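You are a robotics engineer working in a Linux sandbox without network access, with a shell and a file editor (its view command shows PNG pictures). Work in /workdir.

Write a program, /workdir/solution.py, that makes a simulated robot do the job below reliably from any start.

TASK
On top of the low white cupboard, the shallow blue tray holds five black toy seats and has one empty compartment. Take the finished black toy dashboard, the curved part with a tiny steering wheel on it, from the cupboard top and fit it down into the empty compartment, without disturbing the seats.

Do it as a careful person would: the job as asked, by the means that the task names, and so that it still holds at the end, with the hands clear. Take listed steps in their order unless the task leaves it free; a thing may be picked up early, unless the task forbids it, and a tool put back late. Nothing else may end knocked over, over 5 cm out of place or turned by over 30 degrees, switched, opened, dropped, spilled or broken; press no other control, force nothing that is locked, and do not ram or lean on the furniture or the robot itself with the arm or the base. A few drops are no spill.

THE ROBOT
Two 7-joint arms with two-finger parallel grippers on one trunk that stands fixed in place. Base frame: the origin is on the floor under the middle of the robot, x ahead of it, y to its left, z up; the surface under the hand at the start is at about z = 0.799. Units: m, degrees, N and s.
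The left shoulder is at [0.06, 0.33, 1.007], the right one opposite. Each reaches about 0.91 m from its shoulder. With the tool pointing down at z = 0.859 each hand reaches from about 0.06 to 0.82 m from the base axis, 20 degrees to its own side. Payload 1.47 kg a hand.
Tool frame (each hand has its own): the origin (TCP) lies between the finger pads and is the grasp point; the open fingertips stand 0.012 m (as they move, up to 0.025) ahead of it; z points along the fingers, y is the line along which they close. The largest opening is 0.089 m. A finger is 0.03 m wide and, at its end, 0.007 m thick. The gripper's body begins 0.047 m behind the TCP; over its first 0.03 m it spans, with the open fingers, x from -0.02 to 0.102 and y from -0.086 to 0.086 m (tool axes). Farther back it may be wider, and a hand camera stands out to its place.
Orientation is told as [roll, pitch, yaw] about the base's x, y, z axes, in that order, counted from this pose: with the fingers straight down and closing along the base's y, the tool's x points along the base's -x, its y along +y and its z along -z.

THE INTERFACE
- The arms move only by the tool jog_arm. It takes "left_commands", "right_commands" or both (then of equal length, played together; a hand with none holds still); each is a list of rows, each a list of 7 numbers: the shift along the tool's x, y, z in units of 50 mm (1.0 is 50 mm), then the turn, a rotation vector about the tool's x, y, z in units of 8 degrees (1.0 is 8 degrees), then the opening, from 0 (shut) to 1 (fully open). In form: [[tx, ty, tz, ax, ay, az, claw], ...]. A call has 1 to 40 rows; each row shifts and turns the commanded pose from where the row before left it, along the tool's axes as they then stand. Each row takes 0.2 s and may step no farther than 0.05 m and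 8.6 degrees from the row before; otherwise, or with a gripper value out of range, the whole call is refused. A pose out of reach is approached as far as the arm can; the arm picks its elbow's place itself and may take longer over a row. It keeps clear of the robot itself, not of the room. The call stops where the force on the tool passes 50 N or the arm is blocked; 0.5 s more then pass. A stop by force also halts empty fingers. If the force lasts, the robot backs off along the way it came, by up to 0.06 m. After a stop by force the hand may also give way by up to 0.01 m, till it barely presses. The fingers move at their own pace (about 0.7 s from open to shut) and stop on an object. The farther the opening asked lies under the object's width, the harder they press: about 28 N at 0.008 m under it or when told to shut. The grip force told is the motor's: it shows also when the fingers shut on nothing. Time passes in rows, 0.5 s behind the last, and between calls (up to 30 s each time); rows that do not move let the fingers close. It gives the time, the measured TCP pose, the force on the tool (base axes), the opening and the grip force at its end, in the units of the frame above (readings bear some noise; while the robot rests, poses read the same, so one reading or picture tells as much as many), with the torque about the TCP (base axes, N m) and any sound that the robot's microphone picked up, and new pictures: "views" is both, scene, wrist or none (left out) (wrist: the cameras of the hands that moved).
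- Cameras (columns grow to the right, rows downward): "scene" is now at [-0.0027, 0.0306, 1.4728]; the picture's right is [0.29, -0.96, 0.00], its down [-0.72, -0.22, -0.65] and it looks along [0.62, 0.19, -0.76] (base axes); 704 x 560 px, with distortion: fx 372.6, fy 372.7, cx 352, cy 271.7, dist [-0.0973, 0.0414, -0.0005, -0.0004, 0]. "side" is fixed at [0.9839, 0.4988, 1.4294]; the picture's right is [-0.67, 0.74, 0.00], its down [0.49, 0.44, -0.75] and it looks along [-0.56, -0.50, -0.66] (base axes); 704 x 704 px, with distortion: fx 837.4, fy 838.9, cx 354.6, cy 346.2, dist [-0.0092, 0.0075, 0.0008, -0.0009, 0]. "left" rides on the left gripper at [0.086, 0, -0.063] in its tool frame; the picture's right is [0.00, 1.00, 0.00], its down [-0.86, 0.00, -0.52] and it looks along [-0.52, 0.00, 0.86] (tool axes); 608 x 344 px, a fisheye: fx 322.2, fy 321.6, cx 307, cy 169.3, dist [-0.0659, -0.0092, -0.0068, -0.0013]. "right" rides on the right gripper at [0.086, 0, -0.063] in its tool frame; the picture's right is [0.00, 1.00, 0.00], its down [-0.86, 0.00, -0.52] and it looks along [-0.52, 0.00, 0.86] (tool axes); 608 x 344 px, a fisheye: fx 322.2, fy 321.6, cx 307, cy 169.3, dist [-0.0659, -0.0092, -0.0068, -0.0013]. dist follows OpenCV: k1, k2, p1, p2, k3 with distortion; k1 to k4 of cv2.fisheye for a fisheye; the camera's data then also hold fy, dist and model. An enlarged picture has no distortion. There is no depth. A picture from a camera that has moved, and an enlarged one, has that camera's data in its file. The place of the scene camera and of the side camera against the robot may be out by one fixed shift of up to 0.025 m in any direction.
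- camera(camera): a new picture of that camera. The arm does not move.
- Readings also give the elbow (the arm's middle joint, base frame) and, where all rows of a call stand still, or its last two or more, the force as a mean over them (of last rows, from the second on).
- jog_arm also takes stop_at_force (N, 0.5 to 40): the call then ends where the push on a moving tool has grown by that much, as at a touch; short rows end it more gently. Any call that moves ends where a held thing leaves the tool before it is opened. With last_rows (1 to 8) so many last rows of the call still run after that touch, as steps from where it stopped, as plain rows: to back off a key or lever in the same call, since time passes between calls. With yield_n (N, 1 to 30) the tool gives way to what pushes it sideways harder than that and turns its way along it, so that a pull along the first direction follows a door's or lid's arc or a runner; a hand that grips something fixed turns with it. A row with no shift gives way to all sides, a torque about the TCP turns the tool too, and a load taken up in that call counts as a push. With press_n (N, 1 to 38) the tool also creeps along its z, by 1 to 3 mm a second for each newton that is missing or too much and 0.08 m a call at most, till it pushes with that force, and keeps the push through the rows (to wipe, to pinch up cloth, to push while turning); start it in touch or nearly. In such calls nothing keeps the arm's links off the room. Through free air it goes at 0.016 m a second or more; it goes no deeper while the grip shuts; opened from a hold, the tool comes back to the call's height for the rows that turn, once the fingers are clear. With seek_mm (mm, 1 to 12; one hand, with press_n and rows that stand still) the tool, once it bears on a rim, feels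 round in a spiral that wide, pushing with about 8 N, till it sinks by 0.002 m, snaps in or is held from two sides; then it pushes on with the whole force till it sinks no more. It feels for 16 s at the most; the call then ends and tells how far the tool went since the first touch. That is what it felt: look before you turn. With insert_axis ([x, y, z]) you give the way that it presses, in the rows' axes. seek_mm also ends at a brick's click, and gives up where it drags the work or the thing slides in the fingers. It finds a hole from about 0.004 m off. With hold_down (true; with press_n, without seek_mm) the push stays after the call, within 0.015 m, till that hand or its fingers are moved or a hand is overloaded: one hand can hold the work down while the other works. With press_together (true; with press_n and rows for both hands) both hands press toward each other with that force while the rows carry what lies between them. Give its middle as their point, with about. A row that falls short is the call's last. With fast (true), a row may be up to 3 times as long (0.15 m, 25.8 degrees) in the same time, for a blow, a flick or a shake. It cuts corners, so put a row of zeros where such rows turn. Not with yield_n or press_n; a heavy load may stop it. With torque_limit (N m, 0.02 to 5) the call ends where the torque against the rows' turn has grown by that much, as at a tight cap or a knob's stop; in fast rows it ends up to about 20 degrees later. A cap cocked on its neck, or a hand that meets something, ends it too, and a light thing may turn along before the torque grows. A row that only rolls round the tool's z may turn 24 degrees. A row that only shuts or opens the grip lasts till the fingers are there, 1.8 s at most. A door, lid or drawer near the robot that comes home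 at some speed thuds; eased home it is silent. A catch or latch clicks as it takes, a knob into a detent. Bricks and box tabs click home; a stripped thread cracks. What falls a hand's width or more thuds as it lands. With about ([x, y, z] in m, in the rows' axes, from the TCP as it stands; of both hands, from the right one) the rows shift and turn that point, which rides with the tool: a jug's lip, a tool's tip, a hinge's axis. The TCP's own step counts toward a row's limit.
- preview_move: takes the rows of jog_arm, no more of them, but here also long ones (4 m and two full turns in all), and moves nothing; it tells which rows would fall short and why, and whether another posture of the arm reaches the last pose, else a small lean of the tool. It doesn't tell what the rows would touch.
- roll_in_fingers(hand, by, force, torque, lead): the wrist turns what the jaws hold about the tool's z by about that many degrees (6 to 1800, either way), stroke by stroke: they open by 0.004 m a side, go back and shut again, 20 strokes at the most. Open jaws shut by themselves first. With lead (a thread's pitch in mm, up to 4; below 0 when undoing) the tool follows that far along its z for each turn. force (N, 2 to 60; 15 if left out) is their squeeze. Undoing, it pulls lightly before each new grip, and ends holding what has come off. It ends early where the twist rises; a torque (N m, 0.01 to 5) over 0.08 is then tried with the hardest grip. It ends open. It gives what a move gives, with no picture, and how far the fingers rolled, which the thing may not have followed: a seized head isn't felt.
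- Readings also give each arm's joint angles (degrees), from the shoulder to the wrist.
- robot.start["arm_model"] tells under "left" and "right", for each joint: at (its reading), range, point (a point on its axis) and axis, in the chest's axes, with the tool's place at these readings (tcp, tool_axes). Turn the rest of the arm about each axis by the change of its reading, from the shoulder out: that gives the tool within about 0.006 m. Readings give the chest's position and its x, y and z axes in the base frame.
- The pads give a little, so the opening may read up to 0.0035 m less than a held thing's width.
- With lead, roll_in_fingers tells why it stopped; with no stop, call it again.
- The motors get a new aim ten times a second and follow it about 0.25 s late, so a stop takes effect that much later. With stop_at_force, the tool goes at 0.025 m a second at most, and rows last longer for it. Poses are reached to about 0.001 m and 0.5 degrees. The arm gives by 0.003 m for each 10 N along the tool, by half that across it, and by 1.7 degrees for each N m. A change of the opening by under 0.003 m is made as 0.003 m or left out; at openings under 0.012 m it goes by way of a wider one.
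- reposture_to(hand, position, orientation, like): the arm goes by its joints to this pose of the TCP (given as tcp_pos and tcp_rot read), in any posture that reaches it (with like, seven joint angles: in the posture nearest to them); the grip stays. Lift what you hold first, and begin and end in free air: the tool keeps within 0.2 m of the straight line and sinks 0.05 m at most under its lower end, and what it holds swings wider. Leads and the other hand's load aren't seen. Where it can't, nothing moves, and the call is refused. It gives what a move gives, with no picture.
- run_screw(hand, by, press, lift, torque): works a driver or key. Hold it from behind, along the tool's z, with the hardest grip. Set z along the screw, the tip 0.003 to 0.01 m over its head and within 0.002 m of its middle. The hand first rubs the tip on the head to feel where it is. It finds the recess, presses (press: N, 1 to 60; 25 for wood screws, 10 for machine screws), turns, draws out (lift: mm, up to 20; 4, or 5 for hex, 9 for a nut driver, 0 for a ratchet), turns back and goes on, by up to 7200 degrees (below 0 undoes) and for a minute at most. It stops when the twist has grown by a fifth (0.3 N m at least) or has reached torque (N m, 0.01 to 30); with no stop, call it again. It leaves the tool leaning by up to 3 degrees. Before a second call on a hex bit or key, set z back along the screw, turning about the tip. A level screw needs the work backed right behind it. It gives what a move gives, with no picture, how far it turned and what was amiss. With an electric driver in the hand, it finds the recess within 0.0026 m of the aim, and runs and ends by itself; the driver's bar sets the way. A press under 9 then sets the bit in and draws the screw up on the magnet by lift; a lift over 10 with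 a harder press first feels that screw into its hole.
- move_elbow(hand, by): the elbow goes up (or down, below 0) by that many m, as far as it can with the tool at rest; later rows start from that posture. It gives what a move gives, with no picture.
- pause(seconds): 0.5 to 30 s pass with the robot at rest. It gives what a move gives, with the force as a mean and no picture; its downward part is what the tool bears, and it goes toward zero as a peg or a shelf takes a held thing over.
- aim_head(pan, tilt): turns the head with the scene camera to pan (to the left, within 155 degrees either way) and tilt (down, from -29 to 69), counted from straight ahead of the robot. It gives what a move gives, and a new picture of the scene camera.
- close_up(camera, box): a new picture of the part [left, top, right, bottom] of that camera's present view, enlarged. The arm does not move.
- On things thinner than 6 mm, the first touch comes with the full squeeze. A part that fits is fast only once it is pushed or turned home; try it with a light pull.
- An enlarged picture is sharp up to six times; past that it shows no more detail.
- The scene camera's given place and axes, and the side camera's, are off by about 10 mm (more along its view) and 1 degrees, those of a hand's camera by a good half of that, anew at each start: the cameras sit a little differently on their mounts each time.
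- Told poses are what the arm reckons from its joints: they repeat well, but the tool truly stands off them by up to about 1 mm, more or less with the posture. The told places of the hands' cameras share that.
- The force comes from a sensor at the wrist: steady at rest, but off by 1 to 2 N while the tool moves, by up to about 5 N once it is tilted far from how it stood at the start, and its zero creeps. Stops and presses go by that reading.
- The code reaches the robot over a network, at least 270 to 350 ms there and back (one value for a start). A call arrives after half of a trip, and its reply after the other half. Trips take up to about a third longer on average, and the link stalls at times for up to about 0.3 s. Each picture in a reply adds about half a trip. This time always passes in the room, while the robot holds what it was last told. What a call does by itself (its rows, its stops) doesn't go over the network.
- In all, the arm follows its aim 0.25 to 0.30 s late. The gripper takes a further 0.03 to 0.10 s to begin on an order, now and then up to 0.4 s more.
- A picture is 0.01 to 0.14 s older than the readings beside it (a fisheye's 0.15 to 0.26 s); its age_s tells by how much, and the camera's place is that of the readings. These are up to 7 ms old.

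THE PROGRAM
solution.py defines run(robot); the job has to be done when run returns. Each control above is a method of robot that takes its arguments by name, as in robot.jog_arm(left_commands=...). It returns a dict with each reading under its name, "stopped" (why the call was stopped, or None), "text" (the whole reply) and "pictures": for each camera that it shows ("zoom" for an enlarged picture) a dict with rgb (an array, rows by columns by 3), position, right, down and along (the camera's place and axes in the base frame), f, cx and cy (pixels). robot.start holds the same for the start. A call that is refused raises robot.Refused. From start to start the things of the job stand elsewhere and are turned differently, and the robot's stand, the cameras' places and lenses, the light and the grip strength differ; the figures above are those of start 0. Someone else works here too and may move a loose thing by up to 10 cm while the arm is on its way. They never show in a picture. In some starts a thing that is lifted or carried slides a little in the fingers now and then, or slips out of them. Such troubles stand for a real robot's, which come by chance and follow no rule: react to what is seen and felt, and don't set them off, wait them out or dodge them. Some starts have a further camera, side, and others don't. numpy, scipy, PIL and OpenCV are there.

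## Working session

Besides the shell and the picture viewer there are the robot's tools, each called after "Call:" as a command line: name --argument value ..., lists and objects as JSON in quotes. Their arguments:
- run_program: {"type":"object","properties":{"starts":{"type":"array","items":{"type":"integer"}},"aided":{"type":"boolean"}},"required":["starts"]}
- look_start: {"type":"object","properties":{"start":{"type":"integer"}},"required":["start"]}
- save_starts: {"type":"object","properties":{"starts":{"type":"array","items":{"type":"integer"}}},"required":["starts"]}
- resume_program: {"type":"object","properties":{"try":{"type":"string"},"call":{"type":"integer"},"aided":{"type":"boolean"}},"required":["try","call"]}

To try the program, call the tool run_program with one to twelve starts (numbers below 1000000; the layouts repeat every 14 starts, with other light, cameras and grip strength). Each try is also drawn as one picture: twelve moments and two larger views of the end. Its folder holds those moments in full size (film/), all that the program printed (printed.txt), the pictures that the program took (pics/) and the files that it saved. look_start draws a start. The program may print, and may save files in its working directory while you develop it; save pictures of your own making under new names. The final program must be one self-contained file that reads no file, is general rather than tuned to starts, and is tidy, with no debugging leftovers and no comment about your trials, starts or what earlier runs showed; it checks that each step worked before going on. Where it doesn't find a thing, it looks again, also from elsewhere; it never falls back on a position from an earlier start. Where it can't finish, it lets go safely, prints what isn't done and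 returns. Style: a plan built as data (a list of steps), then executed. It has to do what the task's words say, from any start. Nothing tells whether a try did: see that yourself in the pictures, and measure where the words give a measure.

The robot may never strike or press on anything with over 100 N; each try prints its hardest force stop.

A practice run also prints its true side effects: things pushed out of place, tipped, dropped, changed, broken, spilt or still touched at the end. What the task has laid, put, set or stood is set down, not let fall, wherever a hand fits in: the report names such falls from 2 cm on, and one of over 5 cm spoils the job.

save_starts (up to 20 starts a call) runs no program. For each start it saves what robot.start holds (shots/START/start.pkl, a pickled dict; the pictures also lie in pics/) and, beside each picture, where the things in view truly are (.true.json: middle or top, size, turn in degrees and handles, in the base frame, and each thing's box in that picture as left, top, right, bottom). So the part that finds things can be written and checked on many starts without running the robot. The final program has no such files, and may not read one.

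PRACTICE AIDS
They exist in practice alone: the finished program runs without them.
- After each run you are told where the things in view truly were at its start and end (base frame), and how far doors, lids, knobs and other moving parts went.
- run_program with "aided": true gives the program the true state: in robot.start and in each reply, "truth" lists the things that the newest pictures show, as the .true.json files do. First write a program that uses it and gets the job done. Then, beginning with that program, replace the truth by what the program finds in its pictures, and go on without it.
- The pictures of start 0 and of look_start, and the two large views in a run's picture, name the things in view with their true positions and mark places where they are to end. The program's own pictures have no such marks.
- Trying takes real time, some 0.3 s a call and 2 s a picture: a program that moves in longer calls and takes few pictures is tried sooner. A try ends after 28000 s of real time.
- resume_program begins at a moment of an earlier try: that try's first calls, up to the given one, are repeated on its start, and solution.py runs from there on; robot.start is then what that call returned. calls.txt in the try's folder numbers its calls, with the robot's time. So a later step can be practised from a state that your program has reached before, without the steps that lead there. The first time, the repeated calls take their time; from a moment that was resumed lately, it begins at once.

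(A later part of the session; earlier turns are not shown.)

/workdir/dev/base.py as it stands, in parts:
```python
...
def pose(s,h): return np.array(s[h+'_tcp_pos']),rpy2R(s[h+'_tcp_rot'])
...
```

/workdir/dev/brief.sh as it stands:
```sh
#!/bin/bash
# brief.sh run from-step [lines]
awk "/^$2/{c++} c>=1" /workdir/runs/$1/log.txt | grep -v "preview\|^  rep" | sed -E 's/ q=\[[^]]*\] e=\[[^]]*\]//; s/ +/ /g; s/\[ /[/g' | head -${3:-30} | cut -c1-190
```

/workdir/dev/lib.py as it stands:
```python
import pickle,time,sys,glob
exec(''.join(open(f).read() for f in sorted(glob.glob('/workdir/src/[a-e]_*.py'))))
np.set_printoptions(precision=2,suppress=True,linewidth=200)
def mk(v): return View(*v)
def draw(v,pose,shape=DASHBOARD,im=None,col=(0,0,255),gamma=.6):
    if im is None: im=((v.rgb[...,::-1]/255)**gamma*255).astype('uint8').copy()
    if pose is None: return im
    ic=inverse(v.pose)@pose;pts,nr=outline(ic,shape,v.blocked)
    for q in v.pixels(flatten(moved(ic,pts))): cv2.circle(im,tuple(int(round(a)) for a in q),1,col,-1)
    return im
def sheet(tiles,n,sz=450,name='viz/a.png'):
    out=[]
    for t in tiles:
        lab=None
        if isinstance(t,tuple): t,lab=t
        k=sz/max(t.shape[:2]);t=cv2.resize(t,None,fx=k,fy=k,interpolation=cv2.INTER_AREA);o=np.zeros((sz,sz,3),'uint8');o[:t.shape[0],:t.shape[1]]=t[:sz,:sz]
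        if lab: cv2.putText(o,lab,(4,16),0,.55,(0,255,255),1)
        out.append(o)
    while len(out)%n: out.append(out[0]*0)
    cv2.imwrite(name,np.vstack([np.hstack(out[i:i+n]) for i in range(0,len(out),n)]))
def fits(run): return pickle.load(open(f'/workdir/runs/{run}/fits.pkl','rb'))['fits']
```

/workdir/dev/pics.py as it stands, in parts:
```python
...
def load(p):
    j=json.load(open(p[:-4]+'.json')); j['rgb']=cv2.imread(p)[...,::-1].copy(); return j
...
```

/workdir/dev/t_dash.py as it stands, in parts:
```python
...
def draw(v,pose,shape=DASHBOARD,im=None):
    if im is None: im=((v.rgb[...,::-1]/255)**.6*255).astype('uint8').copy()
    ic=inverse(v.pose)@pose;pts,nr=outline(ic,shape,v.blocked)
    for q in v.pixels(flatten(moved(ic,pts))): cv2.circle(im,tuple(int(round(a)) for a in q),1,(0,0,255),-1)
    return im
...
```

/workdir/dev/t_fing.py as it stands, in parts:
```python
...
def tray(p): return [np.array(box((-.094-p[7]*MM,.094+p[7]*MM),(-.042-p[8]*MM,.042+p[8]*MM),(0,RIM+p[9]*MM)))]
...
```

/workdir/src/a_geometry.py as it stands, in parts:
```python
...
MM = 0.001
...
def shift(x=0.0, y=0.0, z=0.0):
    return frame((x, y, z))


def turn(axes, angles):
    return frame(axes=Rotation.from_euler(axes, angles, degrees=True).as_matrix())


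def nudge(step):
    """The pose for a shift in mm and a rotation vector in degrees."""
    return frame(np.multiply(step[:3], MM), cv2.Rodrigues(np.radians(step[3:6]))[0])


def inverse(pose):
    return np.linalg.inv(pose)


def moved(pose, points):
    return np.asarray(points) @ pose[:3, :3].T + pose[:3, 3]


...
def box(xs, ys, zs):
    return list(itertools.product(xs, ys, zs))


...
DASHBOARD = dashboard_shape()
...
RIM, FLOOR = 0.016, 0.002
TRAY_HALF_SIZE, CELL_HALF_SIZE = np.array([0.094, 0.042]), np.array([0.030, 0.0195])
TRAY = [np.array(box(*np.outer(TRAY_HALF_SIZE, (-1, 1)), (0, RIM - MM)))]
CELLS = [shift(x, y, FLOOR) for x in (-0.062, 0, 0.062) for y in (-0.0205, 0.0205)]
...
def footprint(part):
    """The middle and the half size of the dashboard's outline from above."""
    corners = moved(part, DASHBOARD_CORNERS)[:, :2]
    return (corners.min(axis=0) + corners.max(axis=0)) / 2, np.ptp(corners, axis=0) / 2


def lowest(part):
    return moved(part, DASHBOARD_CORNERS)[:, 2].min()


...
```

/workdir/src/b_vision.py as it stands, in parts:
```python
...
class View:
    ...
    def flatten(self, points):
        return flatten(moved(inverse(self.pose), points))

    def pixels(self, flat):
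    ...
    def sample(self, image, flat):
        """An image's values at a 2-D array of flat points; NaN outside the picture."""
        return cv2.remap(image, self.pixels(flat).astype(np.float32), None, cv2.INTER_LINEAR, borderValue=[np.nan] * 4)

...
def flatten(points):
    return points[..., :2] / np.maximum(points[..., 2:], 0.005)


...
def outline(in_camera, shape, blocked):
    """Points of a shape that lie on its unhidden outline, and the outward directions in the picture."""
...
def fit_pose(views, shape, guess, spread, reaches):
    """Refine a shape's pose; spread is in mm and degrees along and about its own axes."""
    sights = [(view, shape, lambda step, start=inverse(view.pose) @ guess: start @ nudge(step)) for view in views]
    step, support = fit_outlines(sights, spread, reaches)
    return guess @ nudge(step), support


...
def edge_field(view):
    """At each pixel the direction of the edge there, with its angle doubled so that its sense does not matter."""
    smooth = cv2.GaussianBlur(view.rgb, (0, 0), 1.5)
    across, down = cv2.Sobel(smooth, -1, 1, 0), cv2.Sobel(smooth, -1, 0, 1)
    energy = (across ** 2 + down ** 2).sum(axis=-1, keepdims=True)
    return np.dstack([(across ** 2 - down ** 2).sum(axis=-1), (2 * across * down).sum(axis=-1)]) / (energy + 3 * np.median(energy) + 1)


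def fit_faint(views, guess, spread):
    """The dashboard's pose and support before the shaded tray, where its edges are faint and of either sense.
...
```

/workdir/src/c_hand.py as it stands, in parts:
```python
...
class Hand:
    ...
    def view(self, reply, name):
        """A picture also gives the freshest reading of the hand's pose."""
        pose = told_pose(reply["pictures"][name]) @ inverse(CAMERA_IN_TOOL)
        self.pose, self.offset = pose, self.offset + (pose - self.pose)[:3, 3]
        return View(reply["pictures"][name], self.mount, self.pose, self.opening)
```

View /workdir/viz/a.png

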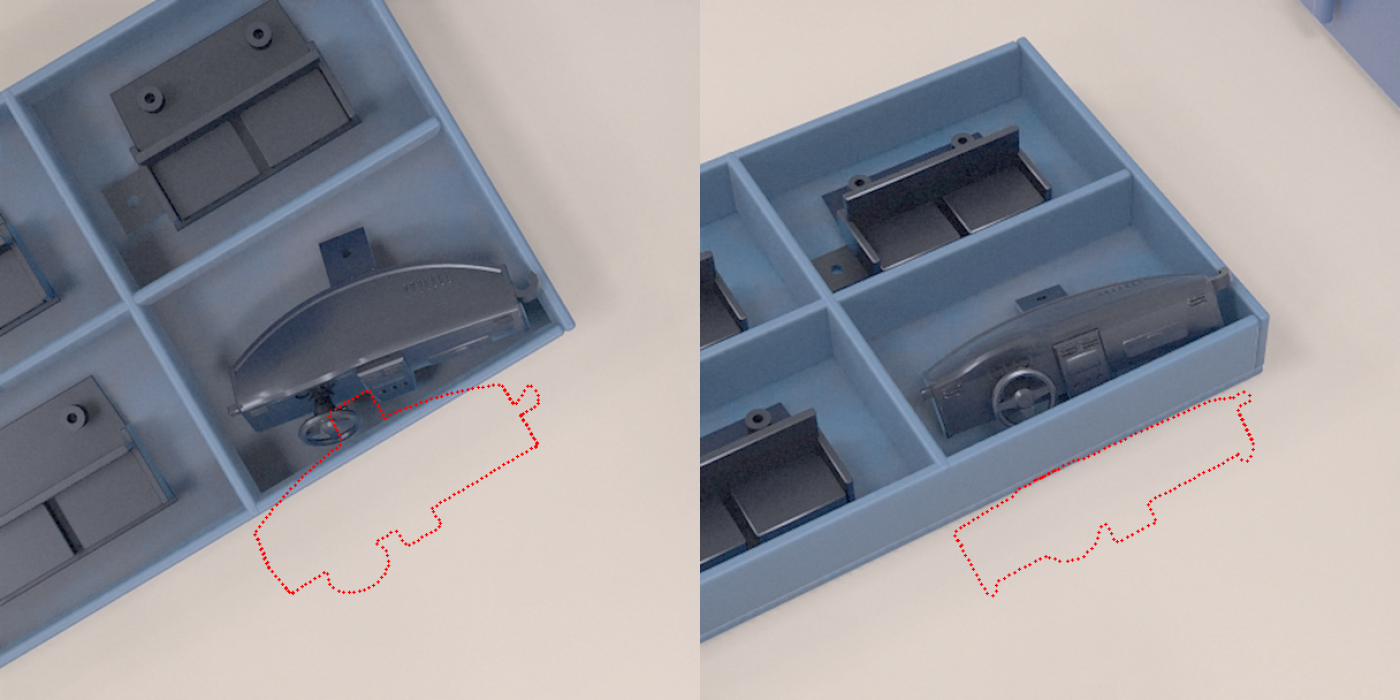

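```bash
cd /workdir; cat dev/pics.py dev/t_col.py dev/t_last.py; ls runs | head -80 | tr '\n' ' '; ls runs/013_start42 runs/019_start44; dev/brief.sh 019_start44 carry_it 40
```

```text
exec(open('/workdir/dev/lib.py').read())
import json,os
def load(p):
    j=json.load(open(p[:-4]+'.json')); j['rgb']=cv2.imread(p)[...,::-1].copy(); return j
class FakeRobot:
    def __init__(s,n): s.start=pickle.load(open(f'/workdir/shots/{n%14}/start.pkl','rb'))
def rebuild(run,k=0):
    "the k-th survey of a run: hand, views, tray, room"
    hand=Hand(FakeRobot(int(run.split('start')[1])))
    P=[p for p in sorted(glob.glob(f'/workdir/runs/{run}/pics/*_left.png')) if '000_' not in p][k:k+6]
    views=[]
    for p in P:
        j=load(p); views.append(View(j,np.eye(4),told_pose(j)@inverse(CAMERA_IN_TOOL),.0887))
    tray=find_tray(views[2]); hand.mount,tray,s=calibrate(views[:5],tray); views[5].set_mount(hand.mount)
    return hand,views,tray,Room(views,tray)
def roomim(room,views=None):
    im=np.zeros(room.taken.shape+(3,),'uint8'); im[room.surface]=200; im[room.to_tall+room.OVERHANG<0]=(0,0,255); im[room.to_low<0]=(0,200,255); im[room.tray]=(255,100,0)
    return im
def crop(im): return np.ascontiguousarray(im[140:430,140:580][::-1,::-1])
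def fk(start,q,side='left'):
    m=start['arm_model'][side];T=np.eye(4)
    for a,p,ax,at in zip(q,m['point'],m['axis'],m['at']):
        T=T@shift(*p)@nudge([0,0,0,*np.multiply(ax,a-at)])@shift(*-np.array(p))
    return chest_pose(start)@T@frame(m['tcp'],np.transpose(m['tool_axes']))
exec(open('dev/pics.py').read())
def tint(vs,pts):
    c=np.nanmean([v.top_down(pts[None])[0] for v in vs],axis=(0,1)); return c
core=(skin(DASHBOARD[:1],0.004)-DASHBOARD[0].mean(0))*.7+DASHBOARD[0].mean(0)
for run in sorted(glob.glob('runs/01[345]_*')):
    F=[f for f in fits(run[5:]) if f['step']=='see_it_seated' and not f['tray']]
    for k in range(0,min(len(F),12),6):
        f=max(F[k:k+6],key=lambda f:f['support']); vs=[mk(v) for v in f['views']]
        cell=f['traypose']@f['cell']
        rim=moved(cell,np.array([(x,y,RIM-FLOOR) for x in np.linspace(-.03,.03,20) for y in(-.0205,.0205)]+[(x,y,RIM-FLOOR) for y in np.linspace(-.02,.02,10) for x in(-.031,.031)]))
        a,b=tint(vs,moved(f['pose'],core)),tint(vs,rim)
        err=np.linalg.norm(moved(f['pose'],[.002,.003,.005])[:2]-f['truth'][0][:2])*1e3
        print(run[5:],'s=%.2f err=%3.0f'%(f['support'],err),'T' if err<9 else '-',a.round(),b.round(),'%.2f %.2f'%((a[2]-a[0])/(b[2]-b[0]),np.log(a[2]/a[0])/np.log(b[2]/b[0])))
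exec(open('dev/pics.py').read())
F=fits(sys.argv[1]); T=[]
f=[f for f in F if f['step']=='fit_it_in' and not f['tray']][0]; v=mk(f['views'][0])
def rim(v,f,im):
    c=f['traypose']@f['cell']; P=moved(c,[(x,y,RIM-FLOOR) for x,y in((-.03,-.0195),(.03,-.0195),(.03,.0195),(-.03,.0195))])
    cv2.polylines(im,[v.pixels(v.flatten(P)).round().astype(np.int32)],True,(0,255,0),1); return im
T.append(rim(v,f,draw(v,f['pose'],gamma=.45)))
e=inverse(f['traypose']@f['cell'])@f['pose']; c=moved(e,DASHBOARD_CORNERS); print(c.min(0)*1e3,c.max(0)*1e3)
g=max([f for f in F if f['step']=='see_it_seated'][:6],key=lambda f:f['support'])
for v in g['views']: v=mk(v); T.append(rim(v,g,draw(v,g['pose'],gamma=.45)))
sheet(T,3,560)
002_start4 003_start4 004_start4 005_start10 006_start4 007_start0 007_start1 007_start10 007_start12 007_start13 007_start2 007_start3 007_start5 007_start7 007_start8 007_start9 008_start4 009_start4 010_start14 010_start15 010_start16 010_start17 010_start19 010_start21 010_start24 010_start27 011_start18 011_start20 011_start22 011_start23 011_start25 011_start26 011_start29 011_start30 011_start31 011_start33 011_start35 011_start36 012_start36 012_start37 012_start38 012_start39 012_start40 012_start41 012_start42 012_start43 012_start44 012_start45 012_start46 012_start47 013_start36 013_start37 013_start38 013_start39 013_start40 013_start41 013_start42 013_start43 013_start44 013_start45 013_start46 013_start47 014_start48 014_start49 014_start50 014_start51 014_start52 014_start53 014_start54 014_start55 014_start56 014_start57 014_start58 014_start59 015_start20 015_start41 015_start44 015_start45 015_start57 015_start59 runs/013_start42:
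calls.txt
film
film.png
fits.pkl
log.txt
pics
printed.txt
solution.py

runs/019_start44:
calls.txt
film
film.png
fits.pkl
log.txt
pics
printed.txt
solution.py
carry_it
 jog t=64.8 n=11 [617.2 -19.4 856.7] w=55.3 g=20.4 F=[-0.2, 0.5, -0.2] 
 fit part s=0.94 [621.4 -17.9 826.1] [0.1 0.2 -102.8] d=[-0.1 -0.3 -0.8] [0.2 0. 1.1] ([0.625, -0.024, 0.828], -103.0, 67)
measure_the_tray
 fit tray s=0.98 [709.2 28.1 801.4] [-0. 0. 90.5] d=[0.7 -0.3 0.6] [-0. 0. 0.1] 
fit_it_in
 jog t=69.3 n=4 [680.7 -33. 851.4] w=44.9 g=0.1 F=[-0.1, 0.0, -0.4] stopped in row 3 (left hand): the held thing left the tool; the commanded pose is now the measured one
 SETBACK the arm stopped: stopped in row 3 (left hand): the held thing left the tool; the commanded pose is now the measured one
 jog t=71.0 n=3 [680.8 -32.8 851.5] w=60.9 g=0.0 F=[0.0, 0.1, -0.3] 
 jog t=72.6 n=4 [681. -33. 970.] w=60.9 g=0.0 F=[0.1, 0.4, -0.3] 
see_it_seated
 jog t=74.5 n=3 [681.1 -33. 970.1] w=88.7 g=0.0 F=[0.0, 0.6, -0.4] 
 jog t=76.1 n=4 [649.5 -13.2 985.9] w=88.7 g=0.2 F=[0.2, 0.4, -0.2] 
 jog t=79.1 n=7 [529.2 58.3 953.9] w=88.7 g=0.1 F=[-0.1, 0.5, -0.4] 
 fit tray s=0.99 [709.3 29.5 801.3] [-0. -0. 90.6] d=[1.5 -0.1 -0.1] [-0. -0. 0.2] 
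 fit faint s=0.29 [655.8 -26.6 797.9] [-26.7 -1.8 -89.1] d=[3.5 9. -4.9] [-26.7 -1.8 14.2] ([0.686, -0.041, 0.809], -100.0, 60)
 found 19 cpu 21.8 in cell [6.4 33.7 -5.4] [-26.7 -1.8 -179.8]
 SETBACK the dashboard lies beside the tray
 jog t=99.9 n=2 [528.4 58. 969.5] w=88.7 g=0.0 F=[-0.1, 0.2, -0.2] 
locate_the_dashboard
 jog t=102.3 n=7 [620.9 -5.5 979.8] w=88.7 g=0.1 F=[0.0, 0.1, -0.3] 
 SETBACK the dashboard is not where it was seen
survey
 jog t=104.5 n=3 [620.9 -5.3 979.8] w=88.7 g=0.1 F=[-0.1, 0.1, -0.3] 
 jog t=106.4 n=4 [610.8 73.7 976.8] w=88.7 g=0.0 F=[0.0, 0.1, -0.5] 
 jog t=110.1 n=10 [592.4 125.1 989.1] w=88.7 g=0.0 F=[0.2, 0.1, -0.4] 
 jog t=115.3 n=19 [557.2 52.9 989.1] w=88.7 g=0.2 F=[-0.2, 0.0, -0.3] 
 jog t=119.1 n=13 [448.6 24.6 1054.8] w=88.7 g=0.0 F=[0.3, 0.2, -0.5] 
 jog t=120.7 n=5 [453.3 42.9 1055.5] w=88.7 g=0.1 F=[0.0, 0.1, -0.5] 
 jog t=121.9 n=2 [453.9 42.6 1080.7] w=88.7 g=0.0 F=[-0.1, 0.1, -0.4] 
 jog t=128.5 n=2 [502.3 169.8 1060.3] w=88.7 g=0.0 F=[0.0, -0.1, -0.3] 
 jog t=131.6 n=9 [503.8 -125.6 1061.4] w=88.7 g=0.0 F=[-0.1, -0.2, -0.3] 
locate_the_dashboard
 SETBACK the dashboard is not in sight
survey
 jog t=137.7 n=3 [503.9 -125.2 1061.2] w=88.7 g=0.0 F=[-0.1, -0.1, -0.5] 
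 jog t=139.9 n=7 [614.2 68.6 973.8] w=88.7 g=0.1 F=[0.2, 0.0, -0.3] 
 jog t=143.3 n=10 [595. 123.9 989.2] w=88.7 g=0.1 F=[-0.1, 0.1, -0.4] 
 jog t=148.5 n=19 [558.4 50.4 989.1] w=88.7 g=0.1 F=[-0.1, -0.3, -0.1] 
 jog t=152.5 n=13 [440.1 20.9 1060.5] w=88.7 g=0.1 F=[0.0, 0.2, -0.6] 
```

```bash
cd /workdir; cat > dev/t_all.py <<'E'
exec(open('dev/pics.py').read())
f=[f for f in fits('019_start44') if 'guesses' in f][0]
vs=[mk(v) for v in f['views']]; cell=f['traypose']@f['cell']
R=[]
for g in f['guesses']:
    p,s=fit_faint(vs,g,[4,5,3,12,8,8]); e=inverse(cell)@p; R.append((s,p))
    eg=inverse(cell)@g
    print('%.2f'%s,(eg[:3,3]*1e3).round(),'->',(e[:3,3]*1e3).round(1),Rotation.from_matrix(e[:3,:3]).as_euler('xyz',degrees=True).round())
R.sort(key=lambda r:-r[0])
sheet([(draw(v,p,gamma=.5),'%.2f'%s) for s,p in R[:4] for v in vs],4,420)
print(f['truth'])
E
python3 dev/t_all.py
```

```text
0.35 [ 1.  5. 17.] -> [ 3.1 14.4  9.5] [ 16.  -3. 178.]
0.46 [ 1.  4. -0.] -> [-4.3  8.4  1.1] [ -5.  -7. 170.]
0.42 [1. 4. 3.] -> [-4.8 -2.3  1.8] [ 60.   4. 170.]
0.45 [1. 4. 9.] -> [ 1.6  7.  12.2] [ 76.   2. 178.]
0.51 [1. 4. 6.] -> [ 1.6 -8.1  4.5] [-55.  -2. 180.]
0.49 [1. 4. 6.] -> [-4.1  8.6  2.4] [ -6.  -4. 169.]
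0.48 [1. 4. 6.] -> [-4.2  8.5  1.8] [ -7.  -7. 170.]
0.49 [ 5. 17. -0.] -> [-4.1  8.5  2.1] [ -7.  -4. 170.]
0.37 [ 5. 17.  3.] -> [ 2.1 10.   8.1] [ 50.  -2. 178.]
0.45 [ 5. 17.  9.] -> [ 1.4  6.9 11.7] [ 75.   1. 178.]
0.40 [ 5. 17.  6.] -> [ 2.3 15.3  9. ] [-20.   7. 179.]
0.33 [ 5. 17.  6.] -> [ 4.6 13.4  3.2] [ 29.  26. 177.]
0.48 [ 5. 17.  6.] -> [-4.1  8.5  2.1] [ -5.  -5. 170.]
0.33 [ 8. 29. -0.] -> [ 4.  14.2  2.9] [ 21.  22. 175.]
0.38 [ 8. 29.  3.] -> [ 1.7 10.   8.1] [ 50.  -3. 177.]
0.26 [ 8. 29.  9.] -> [ 7.1 22.1 18.6] [ 47.  16. 174.]
0.41 [ 8. 29.  6.] -> [ 0.8 14.8  5.8] [ -23.   -0. -180.]
0.41 [ 8. 29.  6.] -> [ 2.3 15.5  9.8] [-21.   7. 178.]
0.39 [ 8. 29.  6.] -> [ 1.8 15.9  7.5] [-22.  -4. 178.]
0.29 [12. 42. -0.] -> [ 6.4 33.7 -5.4] [ -27.   -2. -180.]
0.24 [12. 42.  3.] -> [ 6.2 23.6 12.9] [ 41.  -3. 176.]
0.21 [12. 42.  9.] -> [ 7.3 28.5 25.8] [ 45.  -4. 160.]
0.36 [12. 42.  6.] -> [ 4.2 33.4  8.5] [-55.   0. 179.]
0.30 [12. 42.  6.] -> [ 6.1 15.4  0.7] [  7.  24. 177.]
0.32 [12. 42.  6.] -> [ 4.5 32.8 10.9] [-29.  -6. 180.]
([0.686, -0.041, 0.809], -100.0, 60)
```

```bash
cd /workdir; cat > dev/mkset.py <<'E'
exec(open('dev/pics.py').read())
import hashlib
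S=[]
for run in sorted(glob.glob('runs/0[12]*')):
    if not os.path.exists(run+'/fits.pkl'): continue
    try: F=fits(run[5:])
    except Exception as e: continue
    seen=set()
    for f in F:
        if f['step']!='see_it_seated' or f['tray'] or len(f['views'])<2 or not f.get('truth'): continue
        h=hashlib.md5(f['views'][0][0]['rgb'].tobytes()).hexdigest()
        if h in seen: continue
        seen.add(h)
        G=[g for g in F if g['step']=='see_it_seated' and not g['tray'] and len(g['views'])==2 and hashlib.md5(g['views'][0][0]['rgb'].tobytes()).hexdigest()==h]
        b=max(G,key=lambda g:g['support'])
        c=inverse(f['traypose']@f['cell']); t=moved(c,f['truth'][0])*1e3
        print(len(S),run[5:],len(G),t.round(),f['truth'][1:],'guess0',(moved(c,G[0]['guess'][:3,3])*1e3).round(), Rotation.from_matrix((c@G[0]['guess'])[:3,:3]).as_euler('xyz',degrees=True).round())
        S.append(dict(run=run[5:],views=f['views'],tray=f['traypose'],cell=f['cell'],truth=f['truth'],guess0=G[0]['guess'],guesses=f.get('guesses'),best=b['pose']))
pickle.dump(S,open('dev/set.pkl','wb'))
E
python3 dev/mkset.py
```

```text
0 013_start36 6 [ 8. -1.  7.] (-91.0, 55) guess0 [2. 3. 0.] [  0.   0. 180.]
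1 013_start36 6 [ 2. -1.  7.] (-90.0, 55) guess0 [2. 3. 0.] [  0.   0. 180.]
2 013_start36 6 [2. 3. 7.] (-90.0, 55) guess0 [2. 3. 0.] [  0.   0. 180.]
3 013_start36 6 [ 2. -4.  7.] (-88.0, 55) guess0 [2. 3. 0.] [  0.   0. 180.]
4 013_start36 6 [2. 1. 7.] (-89.0, 55) guess0 [2. 3. 0.] [  0.   0. 180.]
5 013_start37 6 [-2. 23. 12.] (90.0, 107) guess0 [-2. -3.  0.] [ 0.  0. -0.]
6 013_start37 6 [-3.  8. 10.] (88.0, 97) guess0 [-2. -3.  0.] [ 0.  0. -0.]
7 013_start37 6 [-2.  4. 10.] (89.0, 97) guess0 [-2. -3.  0.] [ 0.  0. -0.]
8 013_start37 6 [-2.  4. 10.] (89.0, 97) guess0 [-2. -3.  0.] [ 0.  0. -0.]
9 013_start37 6 [-2.  4. 10.] (89.0, 97) guess0 [-2. -3.  0.] [ 0.  0. -0.]
10 013_start38 6 [-2. 21. 10.] (-93.0, 117) guess0 [2. 3. 0.] [  0.   0. 180.]
11 013_start38 6 [-1. 32.  8.] (-93.0, 103) guess0 [2. 3. 0.] [  0.   0. 180.]
12 013_start38 6 [-2. 37.  2.] (-90.0, 66) guess0 [2. 3. 0.] [  0.   0. 180.]
13 013_start38 6 [ 1. -2.  4.] (-89.0, 66) guess0 [2. 3. 0.] [  0.   0. 180.]
14 013_start39 6 [-1. 11. 11.] (-90.0, 38) guess0 [2. 3. 0.] [  0.   0. 180.]
15 013_start39 6 [-2.  4.  3.] (-100.0, 66) guess0 [2. 3. 0.] [  0.   0. 180.]
16 013_start40 6 [-2. -6.  8.] (98.0, 51) guess0 [-2. -3. -0.] [-0.  0. -0.]
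17 013_start40 6 [ 6. -3.  9.] (82.0, 49) guess0 [-2. -3. -0.] [-0.  0. -0.]
18 013_start40 6 [ 2. -3.  8.] (82.0, 56) guess0 [-2. -3. -0.] [-0.  0. -0.]
19 013_start40 6 [1. 0. 4.] (77.0, 66) guess0 [-2. -3. -0.] [-0.  0. -0.]
20 013_start41 6 [11. 28.  7.] (-102.0, 109) guess0 [1. 4. 0.] [  0.   0. 164.]
21 013_start41 6 [15. 36.  6.] (-105.0, 102) guess0 [1. 4. 0.] [  0.   0. 164.]
22 013_start41 6 [16. 37.  6.] (-105.0, 102) guess0 [1. 4. 0.] [  0.   0. 164.]
23 013_start41 6 [16. 37.  6.] (-105.0, 102) guess0 [1. 4. 0.] [  0.   0. 164.]
24 013_start41 6 [20. 41.  0.] (-106.0, 66) guess0 [1. 4. 0.] [  0.   0. 164.]
25 013_start41 6 [-2.  1.  2.] (-106.0, 66) guess0 [1. 4. 0.] [  0.   0. 164.]
26 013_start42 6 [5. 0. 7.] (91.0, 60) guess0 [-2. -3.  0.] [-0.  0.  0.]
27 013_start43 6 [ -1. -13.  17.] (86.0, 142) guess0 [-1. -3. -0.] [  0.   0. -20.]
28 013_start44 6 [ 1. 26.  8.] (-90.0, 108) guess0 [1. 4. 0.] [  0.   0. 166.]
29 013_start44 6 [ 5. 38.  1.] (-95.0, 66) guess0 [1. 4. 0.] [  0.   0. 166.]
30 013_start44 6 [-2. 24.  8.] (-99.0, 111) guess0 [1. 4. 0.] [  0.   0. 166.]
31 013_start44 6 [ 2. 33.  7.] (-99.0, 103) guess0 [1. 4. 0.] [  0.   0. 166.]
32 013_start44 6 [ 3. 34.  7.] (-100.0, 102) guess0 [1. 4. 0.] [  0.   0. 166.]
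33 013_start44 6 [ 3. 34.  7.] (-100.0, 102) guess0 [1. 4. 0.] [  0.   0. 166.]
34 013_start44 6 [ 3. 35.  7.] (-100.0, 102) guess0 [1. 4. 0.] [  0.   0. 166.]
35 013_start45 6 [0. 7. 7.] (-91.0, 56) guess0 [ 2.  3. -0.] [  0.   0. 180.]
36 013_start45 6 [-4.  5.  3.] (-102.0, 66) guess0 [ 2.  3. -0.] [  0.   0. 180.]
37 013_start46 6 [-1. 13. 10.] (90.0, 99) guess0 [-2. -3. -0.] [ 0.  0. -0.]
38 013_start46 6 [-1.  3.  4.] (88.0, 66) guess0 [-2. -3. -0.] [ 0.  0. -0.]
39 013_start47 6 [ 1. 24.  9.] (-92.0, 117) guess0 [1. 4. 0.] [  0.   0. 164.]
40 013_start47 6 [ 0. 26.  9.] (-97.0, 112) guess0 [1. 4. 0.] [  0.   0. 164.]
41 013_start47 6 [ 3. 35.  7.] (-97.0, 104) guess0 [1. 4. 0.] [  0.   0. 164.]
42 013_start47 6 [ 5. 36.  7.] (-98.0, 103) guess0 [1. 4. 0.] [  0.   0. 164.]
43 013_start47 6 [ 6. 37.  7.] (-99.0, 102) guess0 [1. 4. 0.] [  0.   0. 164.]
44 014_start48 6 [190. 152.   1.] (128.0, 66) guess0 [-2. -3. -0.] [0. 0. 0.]
45 014_start48 6 [190. 152.   1.] (128.0, 66) guess0 [-2. -3. -0.] [0. 0. 0.]
46 014_start48 6 [190. 152.   1.] (128.0, 66) guess0 [-2. -3. -0.] [0. 0. 0.]
47 014_start48 6 [190. 152.   1.] (128.0, 66) guess0 [-2. -3. -0.] [0. 0. 0.]
48 014_start48 6 [190. 152.   1.] (128.0, 66) guess0 [-2. -3. -0.] [0. 0. 0.]
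49 014_start48 6 [191. 155.   1.] (128.0, 66) guess0 [-2. -3. -0.] [ 0.  0. -0.]
50 014_start48 6 [191. 155.   1.] (128.0, 66) guess0 [-2. -3. -0.] [ 0.  0. -0.]
51 014_start48 6 [191. 155.   1.] (128.0, 66) guess0 [-2. -3. -0.] [ 0.  0. -0.]
52 014_start48 6 [191. 155.   1.] (128.0, 66) guess0 [-2. -3. -0.] [ 0.  0. -0.]
53 014_start48 6 [191. 155.   1.] (128.0, 66) guess0 [-2. -3. -0.] [ 0.  0. -0.]
54 014_start48 6 [191. 158.   2.] (129.0, 66) guess0 [-2. -3. -0.] [ 0.  0. -0.]
55 014_start48 6 [191. 158.   2.] (129.0, 66) guess0 [-2. -3. -0.] [ 0.  0. -0.]
56 014_start48 6 [191. 158.   2.] (129.0, 66) guess0 [-2. -3. -0.] [ 0.  0. -0.]
57 014_start48 6 [191. 158.   2.] (129.0, 66) guess0 [-2. -3. -0.] [ 0.  0. -0.]
58 014_start48 6 [191. 158.   2.] (129.0, 66) guess0 [-2. -3. -0.] [ 0.  0. -0.]
59 014_start49 6 [229.  54.   1.] (51.0, 66) guess0 [-2. -3.  0.] [ 0.  0. -0.]
60 014_start49 6 [229.  54.   1.] (51.0, 66) guess0 [-2. -3.  0.] [ 0.  0. -0.]
61 014_start49 6 [229.  54.   1.] (51.0, 66) guess0 [-2. -3.  0.] [ 0.  0. -0.]
62 014_start49 6 [229.  54.   1.] (51.0, 66) guess0 [-2. -3.  0.] [ 0.  0. -0.]
63 014_start49 6 [229.  54.   1.] (51.0, 66) guess0 [-2. -3.  0.] [ 0.  0. -0.]
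64 014_start49 6 [231.  52.   1.] (51.0, 66) guess0 [-2. -3.  0.] [-0.  0. -0.]
65 014_start49 6 [231.  52.   1.] (51.0, 66) guess0 [-2. -3.  0.] [-0.  0. -0.]
66 014_start49 6 [231.  52.   1.] (51.0, 66) guess0 [-2. -3.  0.] [-0.  0. -0.]
67 014_start49 6 [231.  52.   1.] (51.0, 66) guess0 [-2. -3.  0.] [-0.  0. -0.]
68 014_start49 6 [231.  52.   1.] (51.0, 66) guess0 [-2. -3.  0.] [-0.  0. -0.]
69 014_start49 6 [231.  49.   1.] (51.0, 66) guess0 [-2. -3.  0.] [ 0.  0. -0.]
70 014_start49 6 [231.  49.   1.] (51.0, 66) guess0 [-2. -3.  0.] [ 0.  0. -0.]
71 014_start49 6 [231.  49.   1.] (51.0, 66) guess0 [-2. -3.  0.] [ 0.  0. -0.]
72 014_start49 6 [231.  49.   1.] (51.0, 66) guess0 [-2. -3.  0.] [ 0.  0. -0.]
73 014_start49 6 [231.  49.   1.] (51.0, 66) guess0 [-2. -3.  0.] [ 0.  0. -0.]
74 014_start50 6 [59. 57.  2.] (-110.0, 66) guess0 [2. 3. 0.] [  0.   0. 180.]
75 014_start50 6 [57. 59.  2.] (-111.0, 66) guess0 [2. 3. 0.] [  0.   0. 180.]
76 014_start50 6 [55. 60.  2.] (-111.0, 66) guess0 [2. 3. 0.] [  0.   0. 180.]
77 014_start50 6 [53. 60.  2.] (-111.0, 66) guess0 [2. 3. 0.] [  0.   0. 180.]
78 014_start51 6 [212. 162.   1.] (83.0, 66) guess0 [-2. -3.  0.] [-0.  0. -0.]
79 014_start51 6 [212. 162.   1.] (83.0, 66) guess0 [-2. -3.  0.] [-0.  0. -0.]
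80 014_start51 6 [212. 162.   1.] (83.0, 66) guess0 [-2. -3.  0.] [-0.  0. -0.]
81 014_start51 6 [212. 162.   1.] (83.0, 66) guess0 [-2. -3.  0.] [-0.  0. -0.]
82 014_start51 6 [212. 162.   1.] (83.0, 66) guess0 [-2. -3.  0.] [-0.  0. -0.]
83 014_start51 6 [212. 159.   1.] (84.0, 66) guess0 [-2. -3.  0.] [ 0.  0. -0.]
84 014_start51 6 [212. 159.   1.] (84.0, 66) guess0 [-2. -3.  0.] [ 0.  0. -0.]
85 014_start51 6 [212. 159.   1.] (84.0, 66) guess0 [-2. -3.  0.] [ 0.  0. -0.]
86 014_start51 6 [212. 159.   1.] (84.0, 66) guess0 [-2. -3.  0.] [ 0.  0. -0.]
87 014_start51 6 [212. 159.   1.] (84.0, 66) guess0 [-2. -3.  0.] [ 0.  0. -0.]
88 014_start51 6 [211. 157.   1.] (83.0, 66) guess0 [-2. -3. -0.] [-0.  0.  0.]
89 014_start51 6 [211. 157.   1.] (83.0, 66) guess0 [-2. -3. -0.] [-0.  0.  0.]
90 014_start51 6 [211. 157.   1.] (83.0, 66) guess0 [-2. -3. -0.] [-0.  0.  0.]
91 014_start51 6 [211. 157.   1.] (83.0, 66) guess0 [-2. -3. -0.] [-0.  0.  0.]
92 014_start51 6 [211. 157.   1.] (83.0, 66) guess0 [-2. -3. -0.] [-0.  0.  0.]
93 014_start52 6 [164. 249.   1.] (-64.0, 66) guess0 [1. 4. 0.] [  0.   0. 166.]
94 014_start52 6 [162. 249.   1.] (-64.0, 66) guess0 [1. 4. 0.] [  0.   0. 166.]
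95 014_start52 6 [159. 250.   1.] (-63.0, 66) guess0 [1. 4. 0.] [  0.   0. 166.]
96 014_start52 6 [157. 249.   1.] (-63.0, 66) guess0 [1. 4. 0.] [  0.   0. 166.]
97 014_start53 6 [151. 207.   1.] (-118.0, 66) guess0 [2. 3. 0.] [  0.   0. 180.]
98 014_start53 6 [153. 207.   1.] (-118.0, 66) guess0 [2. 3. 0.] [  0.   0. 180.]
99 014_start53 6 [154. 207.   1.] (-119.0, 66) guess0 [2. 3. 0.] [  0.   0. 180.]
100 014_start53 6 [155. 209.   1.] (-118.0, 66) guess0 [2. 3. 0.] [  0.   0. 180.]
101 014_start54 6 [53. 94.  2.] (87.0, 66) guess0 [-2. -3. -0.] [-0.  0. -0.]
102 014_start54 6 [53. 94.  2.] (87.0, 66) guess0 [-2. -3. -0.] [-0.  0. -0.]
103 014_start54 6 [53. 94.  2.] (87.0, 66) guess0 [-2. -3. -0.] [-0.  0. -0.]
104 014_start54 6 [53. 94.  2.] (87.0, 66) guess0 [-2. -3. -0.] [-0.  0. -0.]
105 014_start54 6 [53. 94.  2.] (87.0, 66) guess0 [-2. -3. -0.] [-0.  0. -0.]
106 014_start54 6 [49. 98.  2.] (87.0, 66) guess0 [-2. -3. -0.] [-0.  0. -0.]
107 014_start54 6 [49. 98.  2.] (87.0, 66) guess0 [-2. -3. -0.] [-0.  0. -0.]
108 014_start54 6 [49. 98.  2.] (87.0, 66) guess0 [-2. -3. -0.] [-0.  0. -0.]
109 014_start54 6 [49. 98.  2.] (87.0, 66) guess0 [-2. -3. -0.] [-0.  0. -0.]
110 014_start54 6 [49. 98.  2.] (87.0, 66) guess0 [-2. -3. -0.] [-0.  0. -0.]
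111 014_start54 6 [75. 87.  2.] (93.0, 66) guess0 [-2. -3. -0.] [-0.  0. -0.]
112 014_start54 6 [75. 87.  2.] (93.0, 66) guess0 [-2. -3. -0.] [-0.  0. -0.]
113 014_start54 6 [75. 87.  2.] (93.0, 66) guess0 [-2. -3. -0.] [-0.  0. -0.]
114 014_start54 6 [75. 87.  2.] (93.0, 66) guess0 [-2. -3. -0.] [-0.  0. -0.]
115 014_start54 6 [75. 87.  2.] (93.0, 66) guess0 [-2. -3. -0.] [-0.  0. -0.]
116 014_start55 6 [ 44. 168.   1.] (-41.0, 66) guess0 [1. 4. 0.] [  0.   0. 164.]
117 014_start55 6 [ 42. 168.   2.] (-41.0, 66) guess0 [1. 4. 0.] [  0.   0. 166.]
118 014_start55 6 [ 40. 168.   2.] (-41.0, 66) guess0 [1. 4. 0.] [  0.   0. 164.]
119 014_start55 6 [ 38. 168.   2.] (-41.0, 66) guess0 [1. 4. 0.] [  0.   0. 166.]
120 014_start56 6 [237.  74.   1.] (151.0, 66) guess0 [-2. -3. -0.] [-0.  0. -0.]
121 014_start56 6 [237.  74.   1.] (151.0, 66) guess0 [-2. -3. -0.] [-0.  0. -0.]
122 014_start56 6 [237.  74.   1.] (151.0, 66) guess0 [-2. -3. -0.] [-0.  0. -0.]
123 014_start56 6 [237.  74.   1.] (151.0, 66) guess0 [-2. -3. -0.] [-0.  0. -0.]
124 014_start56 6 [237.  74.   1.] (151.0, 66) guess0 [-2. -3. -0.] [-0.  0. -0.]
125 014_start56 6 [235.  74.   1.] (154.0, 66) guess0 [-2. -3.  0.] [-0.  0. -0.]
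126 014_start56 6 [235.  74.   1.] (154.0, 66) guess0 [-2. -3.  0.] [-0.  0. -0.]
127 014_start56 6 [235.  74.   1.] (154.0, 66) guess0 [-2. -3.  0.] [-0.  0. -0.]
128 014_start56 6 [235.  74.   1.] (154.0, 66) guess0 [-2. -3.  0.] [-0.  0. -0.]
129 014_start56 6 [235.  74.   1.] (154.0, 66) guess0 [-2. -3.  0.] [-0.  0. -0.]
130 014_start56 6 [232.  74.   1.] (155.0, 66) guess0 [-2. -3.  0.] [-0.  0.  0.]
131 014_start56 6 [232.  74.   1.] (155.0, 66) guess0 [-2. -3.  0.] [-0.  0.  0.]
132 014_start56 6 [232.  74.   1.] (155.0, 66) guess0 [-2. -3.  0.] [-0.  0.  0.]
133 014_start56 6 [232.  74.   1.] (155.0, 66) guess0 [-2. -3.  0.] [-0.  0.  0.]
134 014_start56 6 [232.  74.   1.] (155.0, 66) guess0 [-2. -3.  0.] [-0.  0.  0.]
135 014_start57 6 [116. 116.   5.] (-153.0, 86) guess0 [-1. -3. -0.] [  0.   0. -18.]
136 014_start58 6 [ 80. 154.   2.] (-54.0, 66) guess0 [1. 4. 0.] [  0.   0. 166.]
137 014_start58 6 [ 80. 155.   2.] (-54.0, 66) guess0 [1. 4. 0.] [  0.   0. 166.]
138 014_start58 6 [ 76. 154.   2.] (-53.0, 66) guess0 [1. 4. 0.] [  0.   0. 166.]
139 014_start58 6 [ 74. 155.   2.] (-53.0, 66) guess0 [1. 4. 0.] [  0.   0. 166.]
140 014_start59 6 [220. 125.   1.] (17.0, 66) guess0 [-2. -3.  0.] [ 0.  0. -0.]
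141 014_start59 6 [220. 125.   1.] (17.0, 66) guess0 [-2. -3.  0.] [ 0.  0. -0.]
142 014_start59 6 [220. 125.   1.] (17.0, 66) guess0 [-2. -3.  0.] [ 0.  0. -0.]
143 014_start59 6 [220. 125.   1.] (17.0, 66) guess0 [-2. -3.  0.] [ 0.  0. -0.]
144 014_start59 6 [220. 125.   1.] (17.0, 66) guess0 [-2. -3.  0.] [ 0.  0. -0.]
145 014_start59 6 [221. 124.   1.] (17.0, 66) guess0 [-2. -3. -0.] [ 0.  0. -0.]
146 014_start59 6 [220. 123.   1.] (16.0, 66) guess0 [-2. -3. -0.] [-0.  0. -0.]
147 014_start59 6 [220. 123.   1.] (16.0, 66) guess0 [-2. -3. -0.] [-0.  0. -0.]
148 014_start59 6 [220. 123.   1.] (16.0, 66) guess0 [-2. -3. -0.] [-0.  0. -0.]
149 015_start20 6 [-1.  2.  4.] (91.0, 66) guess0 [-2. -3.  0.] [-0.  0.  0.]
150 015_start41 6 [-2. -1.  3.] (-106.0, 66) guess0 [1. 4. 0.] [  0.   0. 164.]
151 015_start45 6 [-0.  2.  3.] (90.0, 66) guess0 [-2. -3. -0.] [0. 0. 0.]
152 015_start57 6 [3. 2. 9.] (74.0, 96) guess0 [-1. -3. -0.] [ -0.   0. -18.]
153 015_start57 6 [2. 1. 4.] (73.0, 66) guess0 [-1. -3. -0.] [ -0.   0. -18.]
154 019_start44 1 [-8.  4.  6.] (-100.0, 60) guess0 [12. 42. -0.] [  0.   0. 166.]
155 019_start50 1 [ 1. -1.  4.] (-90.0, 66) guess0 [ 2. 16.  6.] [  0.  15. 180.]
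156 019_start52 1 [-3.  1.  3.] (-104.0, 66) guess0 [ 1.  4. -1.] [  0.   0. 166.]
157 019_start57 1 [4. 1. 5.] (74.0, 66) guess0 [ 6.  8. -0.] [ -0.   0. -18.]
158 019_start59 1 [0. 1. 4.] (91.0, 66) guess0 [-2. 10. -0.] [-0.  0. -0.]
159 019_start60 1 [ 0. -0.  4.] (90.0, 66) guess0 [-2. -3. -1.] [ 0.  0. -0.]
```

```bash
cd /workdir; cat > dev/t_mask.py <<'E'
exec(open('dev/pics.py').read())
S=pickle.load(open('dev/set.pkl','rb'))
def tray_edges(view,tray,w=0.0012):
    mask=np.ones(view.rgb.shape[:2],np.float32)
    boxes=[moved(tray@c,box(*np.outer(CELL_HALF_SIZE,(-1,1)),(0,RIM-FLOOR))) for c in CELLS]+[moved(tray,box(*np.outer(TRAY_HALF_SIZE,(-1,1)),(0,RIM)))]
    th=int(w*view.picture['f']/np.linalg.norm(view.pose[:3,3]-tray[:3,3]))
    for b in boxes:
        px=view.pixels(view.flatten(b)).round().astype(int)
        for i,j in itertools.combinations(range(8),2):
            if i^j in (1,2,4): cv2.line(mask,tuple(px[i]),tuple(px[j]),0,th)
    return mask
if __name__=='__main__':
    T=[]
    for k in (154,27,5):
        for v in S[k]['views']:
            v=mk(v); im=draw(v,None,gamma=.5); m=tray_edges(v,S[k]['tray'],.0004); im[m==0]=(0,0,255); T.append(im)
    sheet(T,3,520)
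E
python3 dev/t_mask.py
```

```text
(no output)
```

View /workdir/viz/a.png

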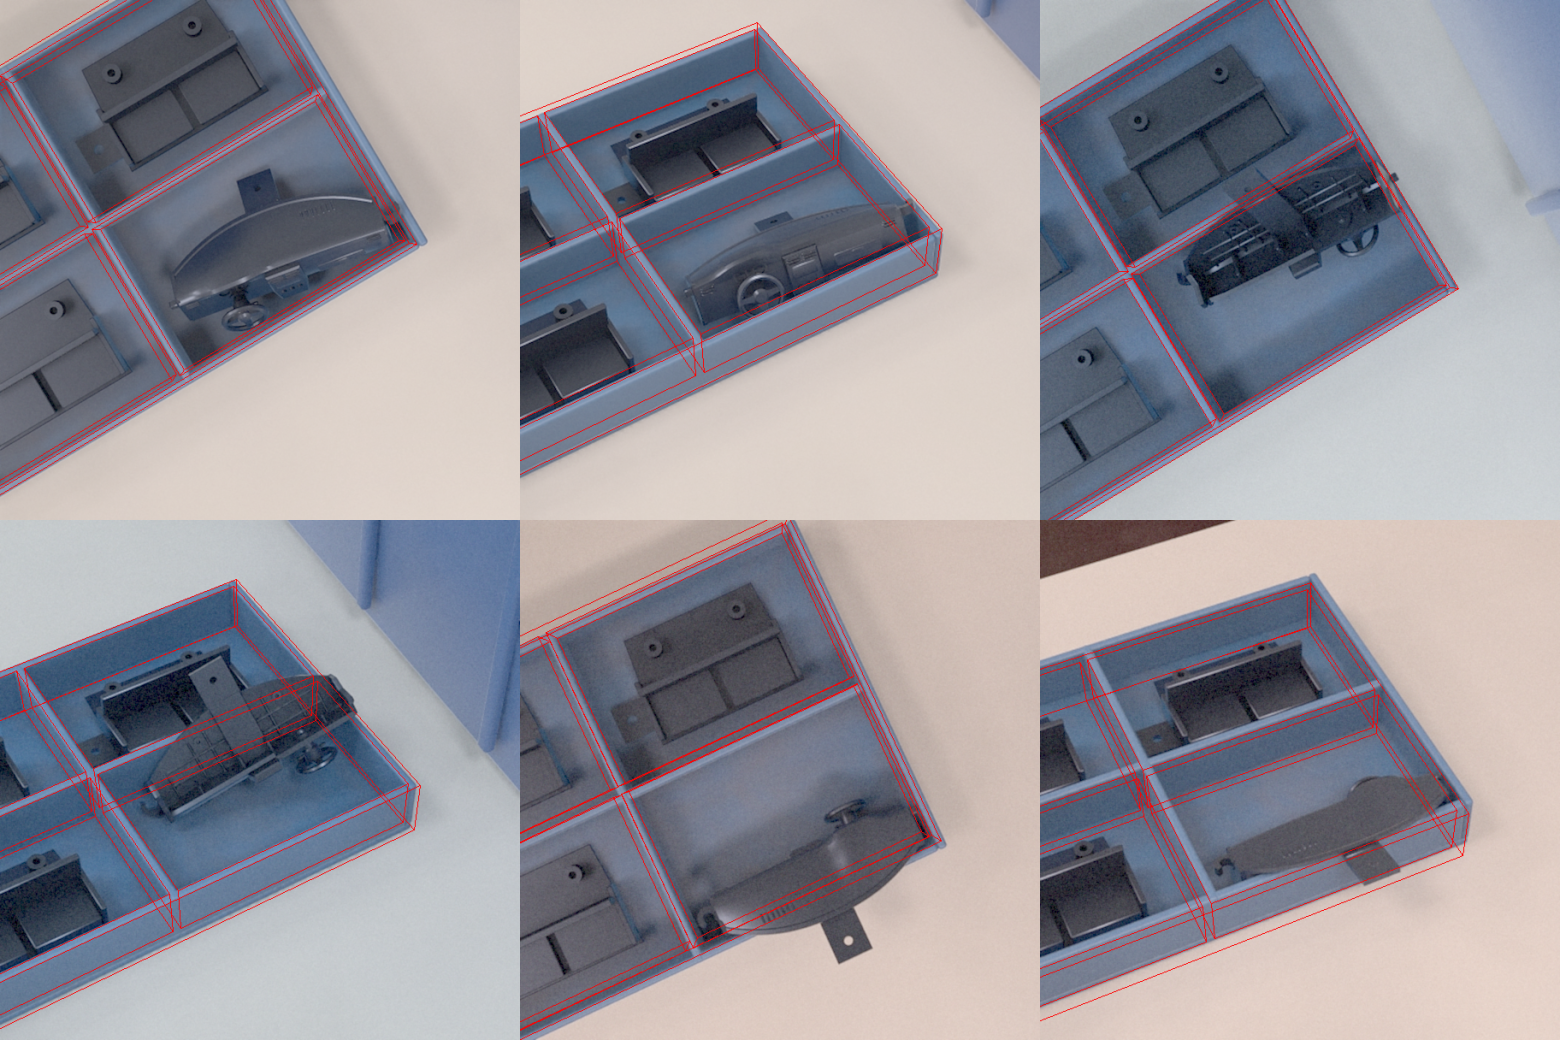

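```bash
cd /workdir; cat > dev/t_var.py <<'E'
import sys; NAME=sys.argv[1]; __name__='x'
exec(open('dev/t_mask.py').read()); cv2.setNumThreads(1)
IDX=[k for k in list(range(44))+list(range(149,160))+[44,59,74,101] if k not in (8,9,22,23,32,33,42)]
def align(v,tray):
    t,s=fit_pose([v],TRAY,tray,[4,4,.001,.001,.001,1],[5,3,1.5]); v.pose=tray@inverse(t)@v.pose; return v
def ff(views,fields,guess,spread,N=700):
    random,best=np.random.default_rng(0),np.zeros((1,6))
    for blur,size in ((4.5,1),(4.5,1),(3,.6),(3,.4),(1.5,.3),(1.5,.2),(.5,.1),(.5,.06)):
        steps=np.vstack([best,random.choice(best,N)+random.normal(size=(N,6))*spread*size])
        turns,support=Rotation.from_rotvec(steps[:,3:],degrees=True).as_matrix(),0
        for view,field in zip(views,fields):
            in_camera=inverse(view.pose)@guess
            points,normals=outline(in_camera@nudge(best[0]),DASHBOARD,view.blocked)
            flat=flatten(moved(in_camera,points@turns.transpose(0,2,1)+steps[:,None,:3]*MM))
            seen=np.nan_to_num(view.sample(field[blur],flat))
            wanted=np.c_[normals[:,0]**2-normals[:,1]**2,2*normals[:,0]*normals[:,1]]
            support=support+(seen*wanted).sum(axis=-1).mean(axis=-1)/len(views)
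        order=np.argsort(0.01*np.square(steps/spread).mean(axis=1)-support)
        best=steps[order[:20]]
    return guess@nudge(best[0]),support[order[0]]
def guesses_for(d):
    cell=d['tray']@d['cell']; g0=inverse(cell)@d['guess0']
    yaw=np.degrees(np.arctan2(g0[1,0],g0[0,0])); p=turn('z',yaw); p=shift(*-footprint(p)[0])@p
    G=[]
    for short,tip in itertools.product((0,.013,.026,.039),((0,0),(30,0),(60,0),(-20,0),(0,15),(0,-15))):
        g=shift(y=short)@p@turn('xy',tip); G.append(cell@shift(z=-lowest(g))@g)
    return G
R={}
for k in IDX:
    d=S[k]; vs=[align(mk(v),d['tray']) for v in d['views']]
    F=[edge_field(v)*(tray_edges(v,d['tray'],.0012)[...,None] if 'mask' in NAME else 1) for v in vs]
    F=[{b:cv2.GaussianBlur(f,(0,0),b) for b in (4.5,3,1.5,.5)} for f in F]
    R[k]=dict(poses=[v.pose for v in vs],fits=[ff(vs,F,g,[4,5,3,12,8,8]) for g in guesses_for(d)])
pickle.dump(R,open(f'dev/var_{NAME}.pkl','wb'))
E
export OMP_NUM_THREADS=1 OPENBLAS_NUM_THREADS=1; time (python3 dev/t_var.py plain & python3 dev/t_var.py mask; wait)
```

```text
real	8m52.337s
user	15m1.685s
sys	0m38.599s
```

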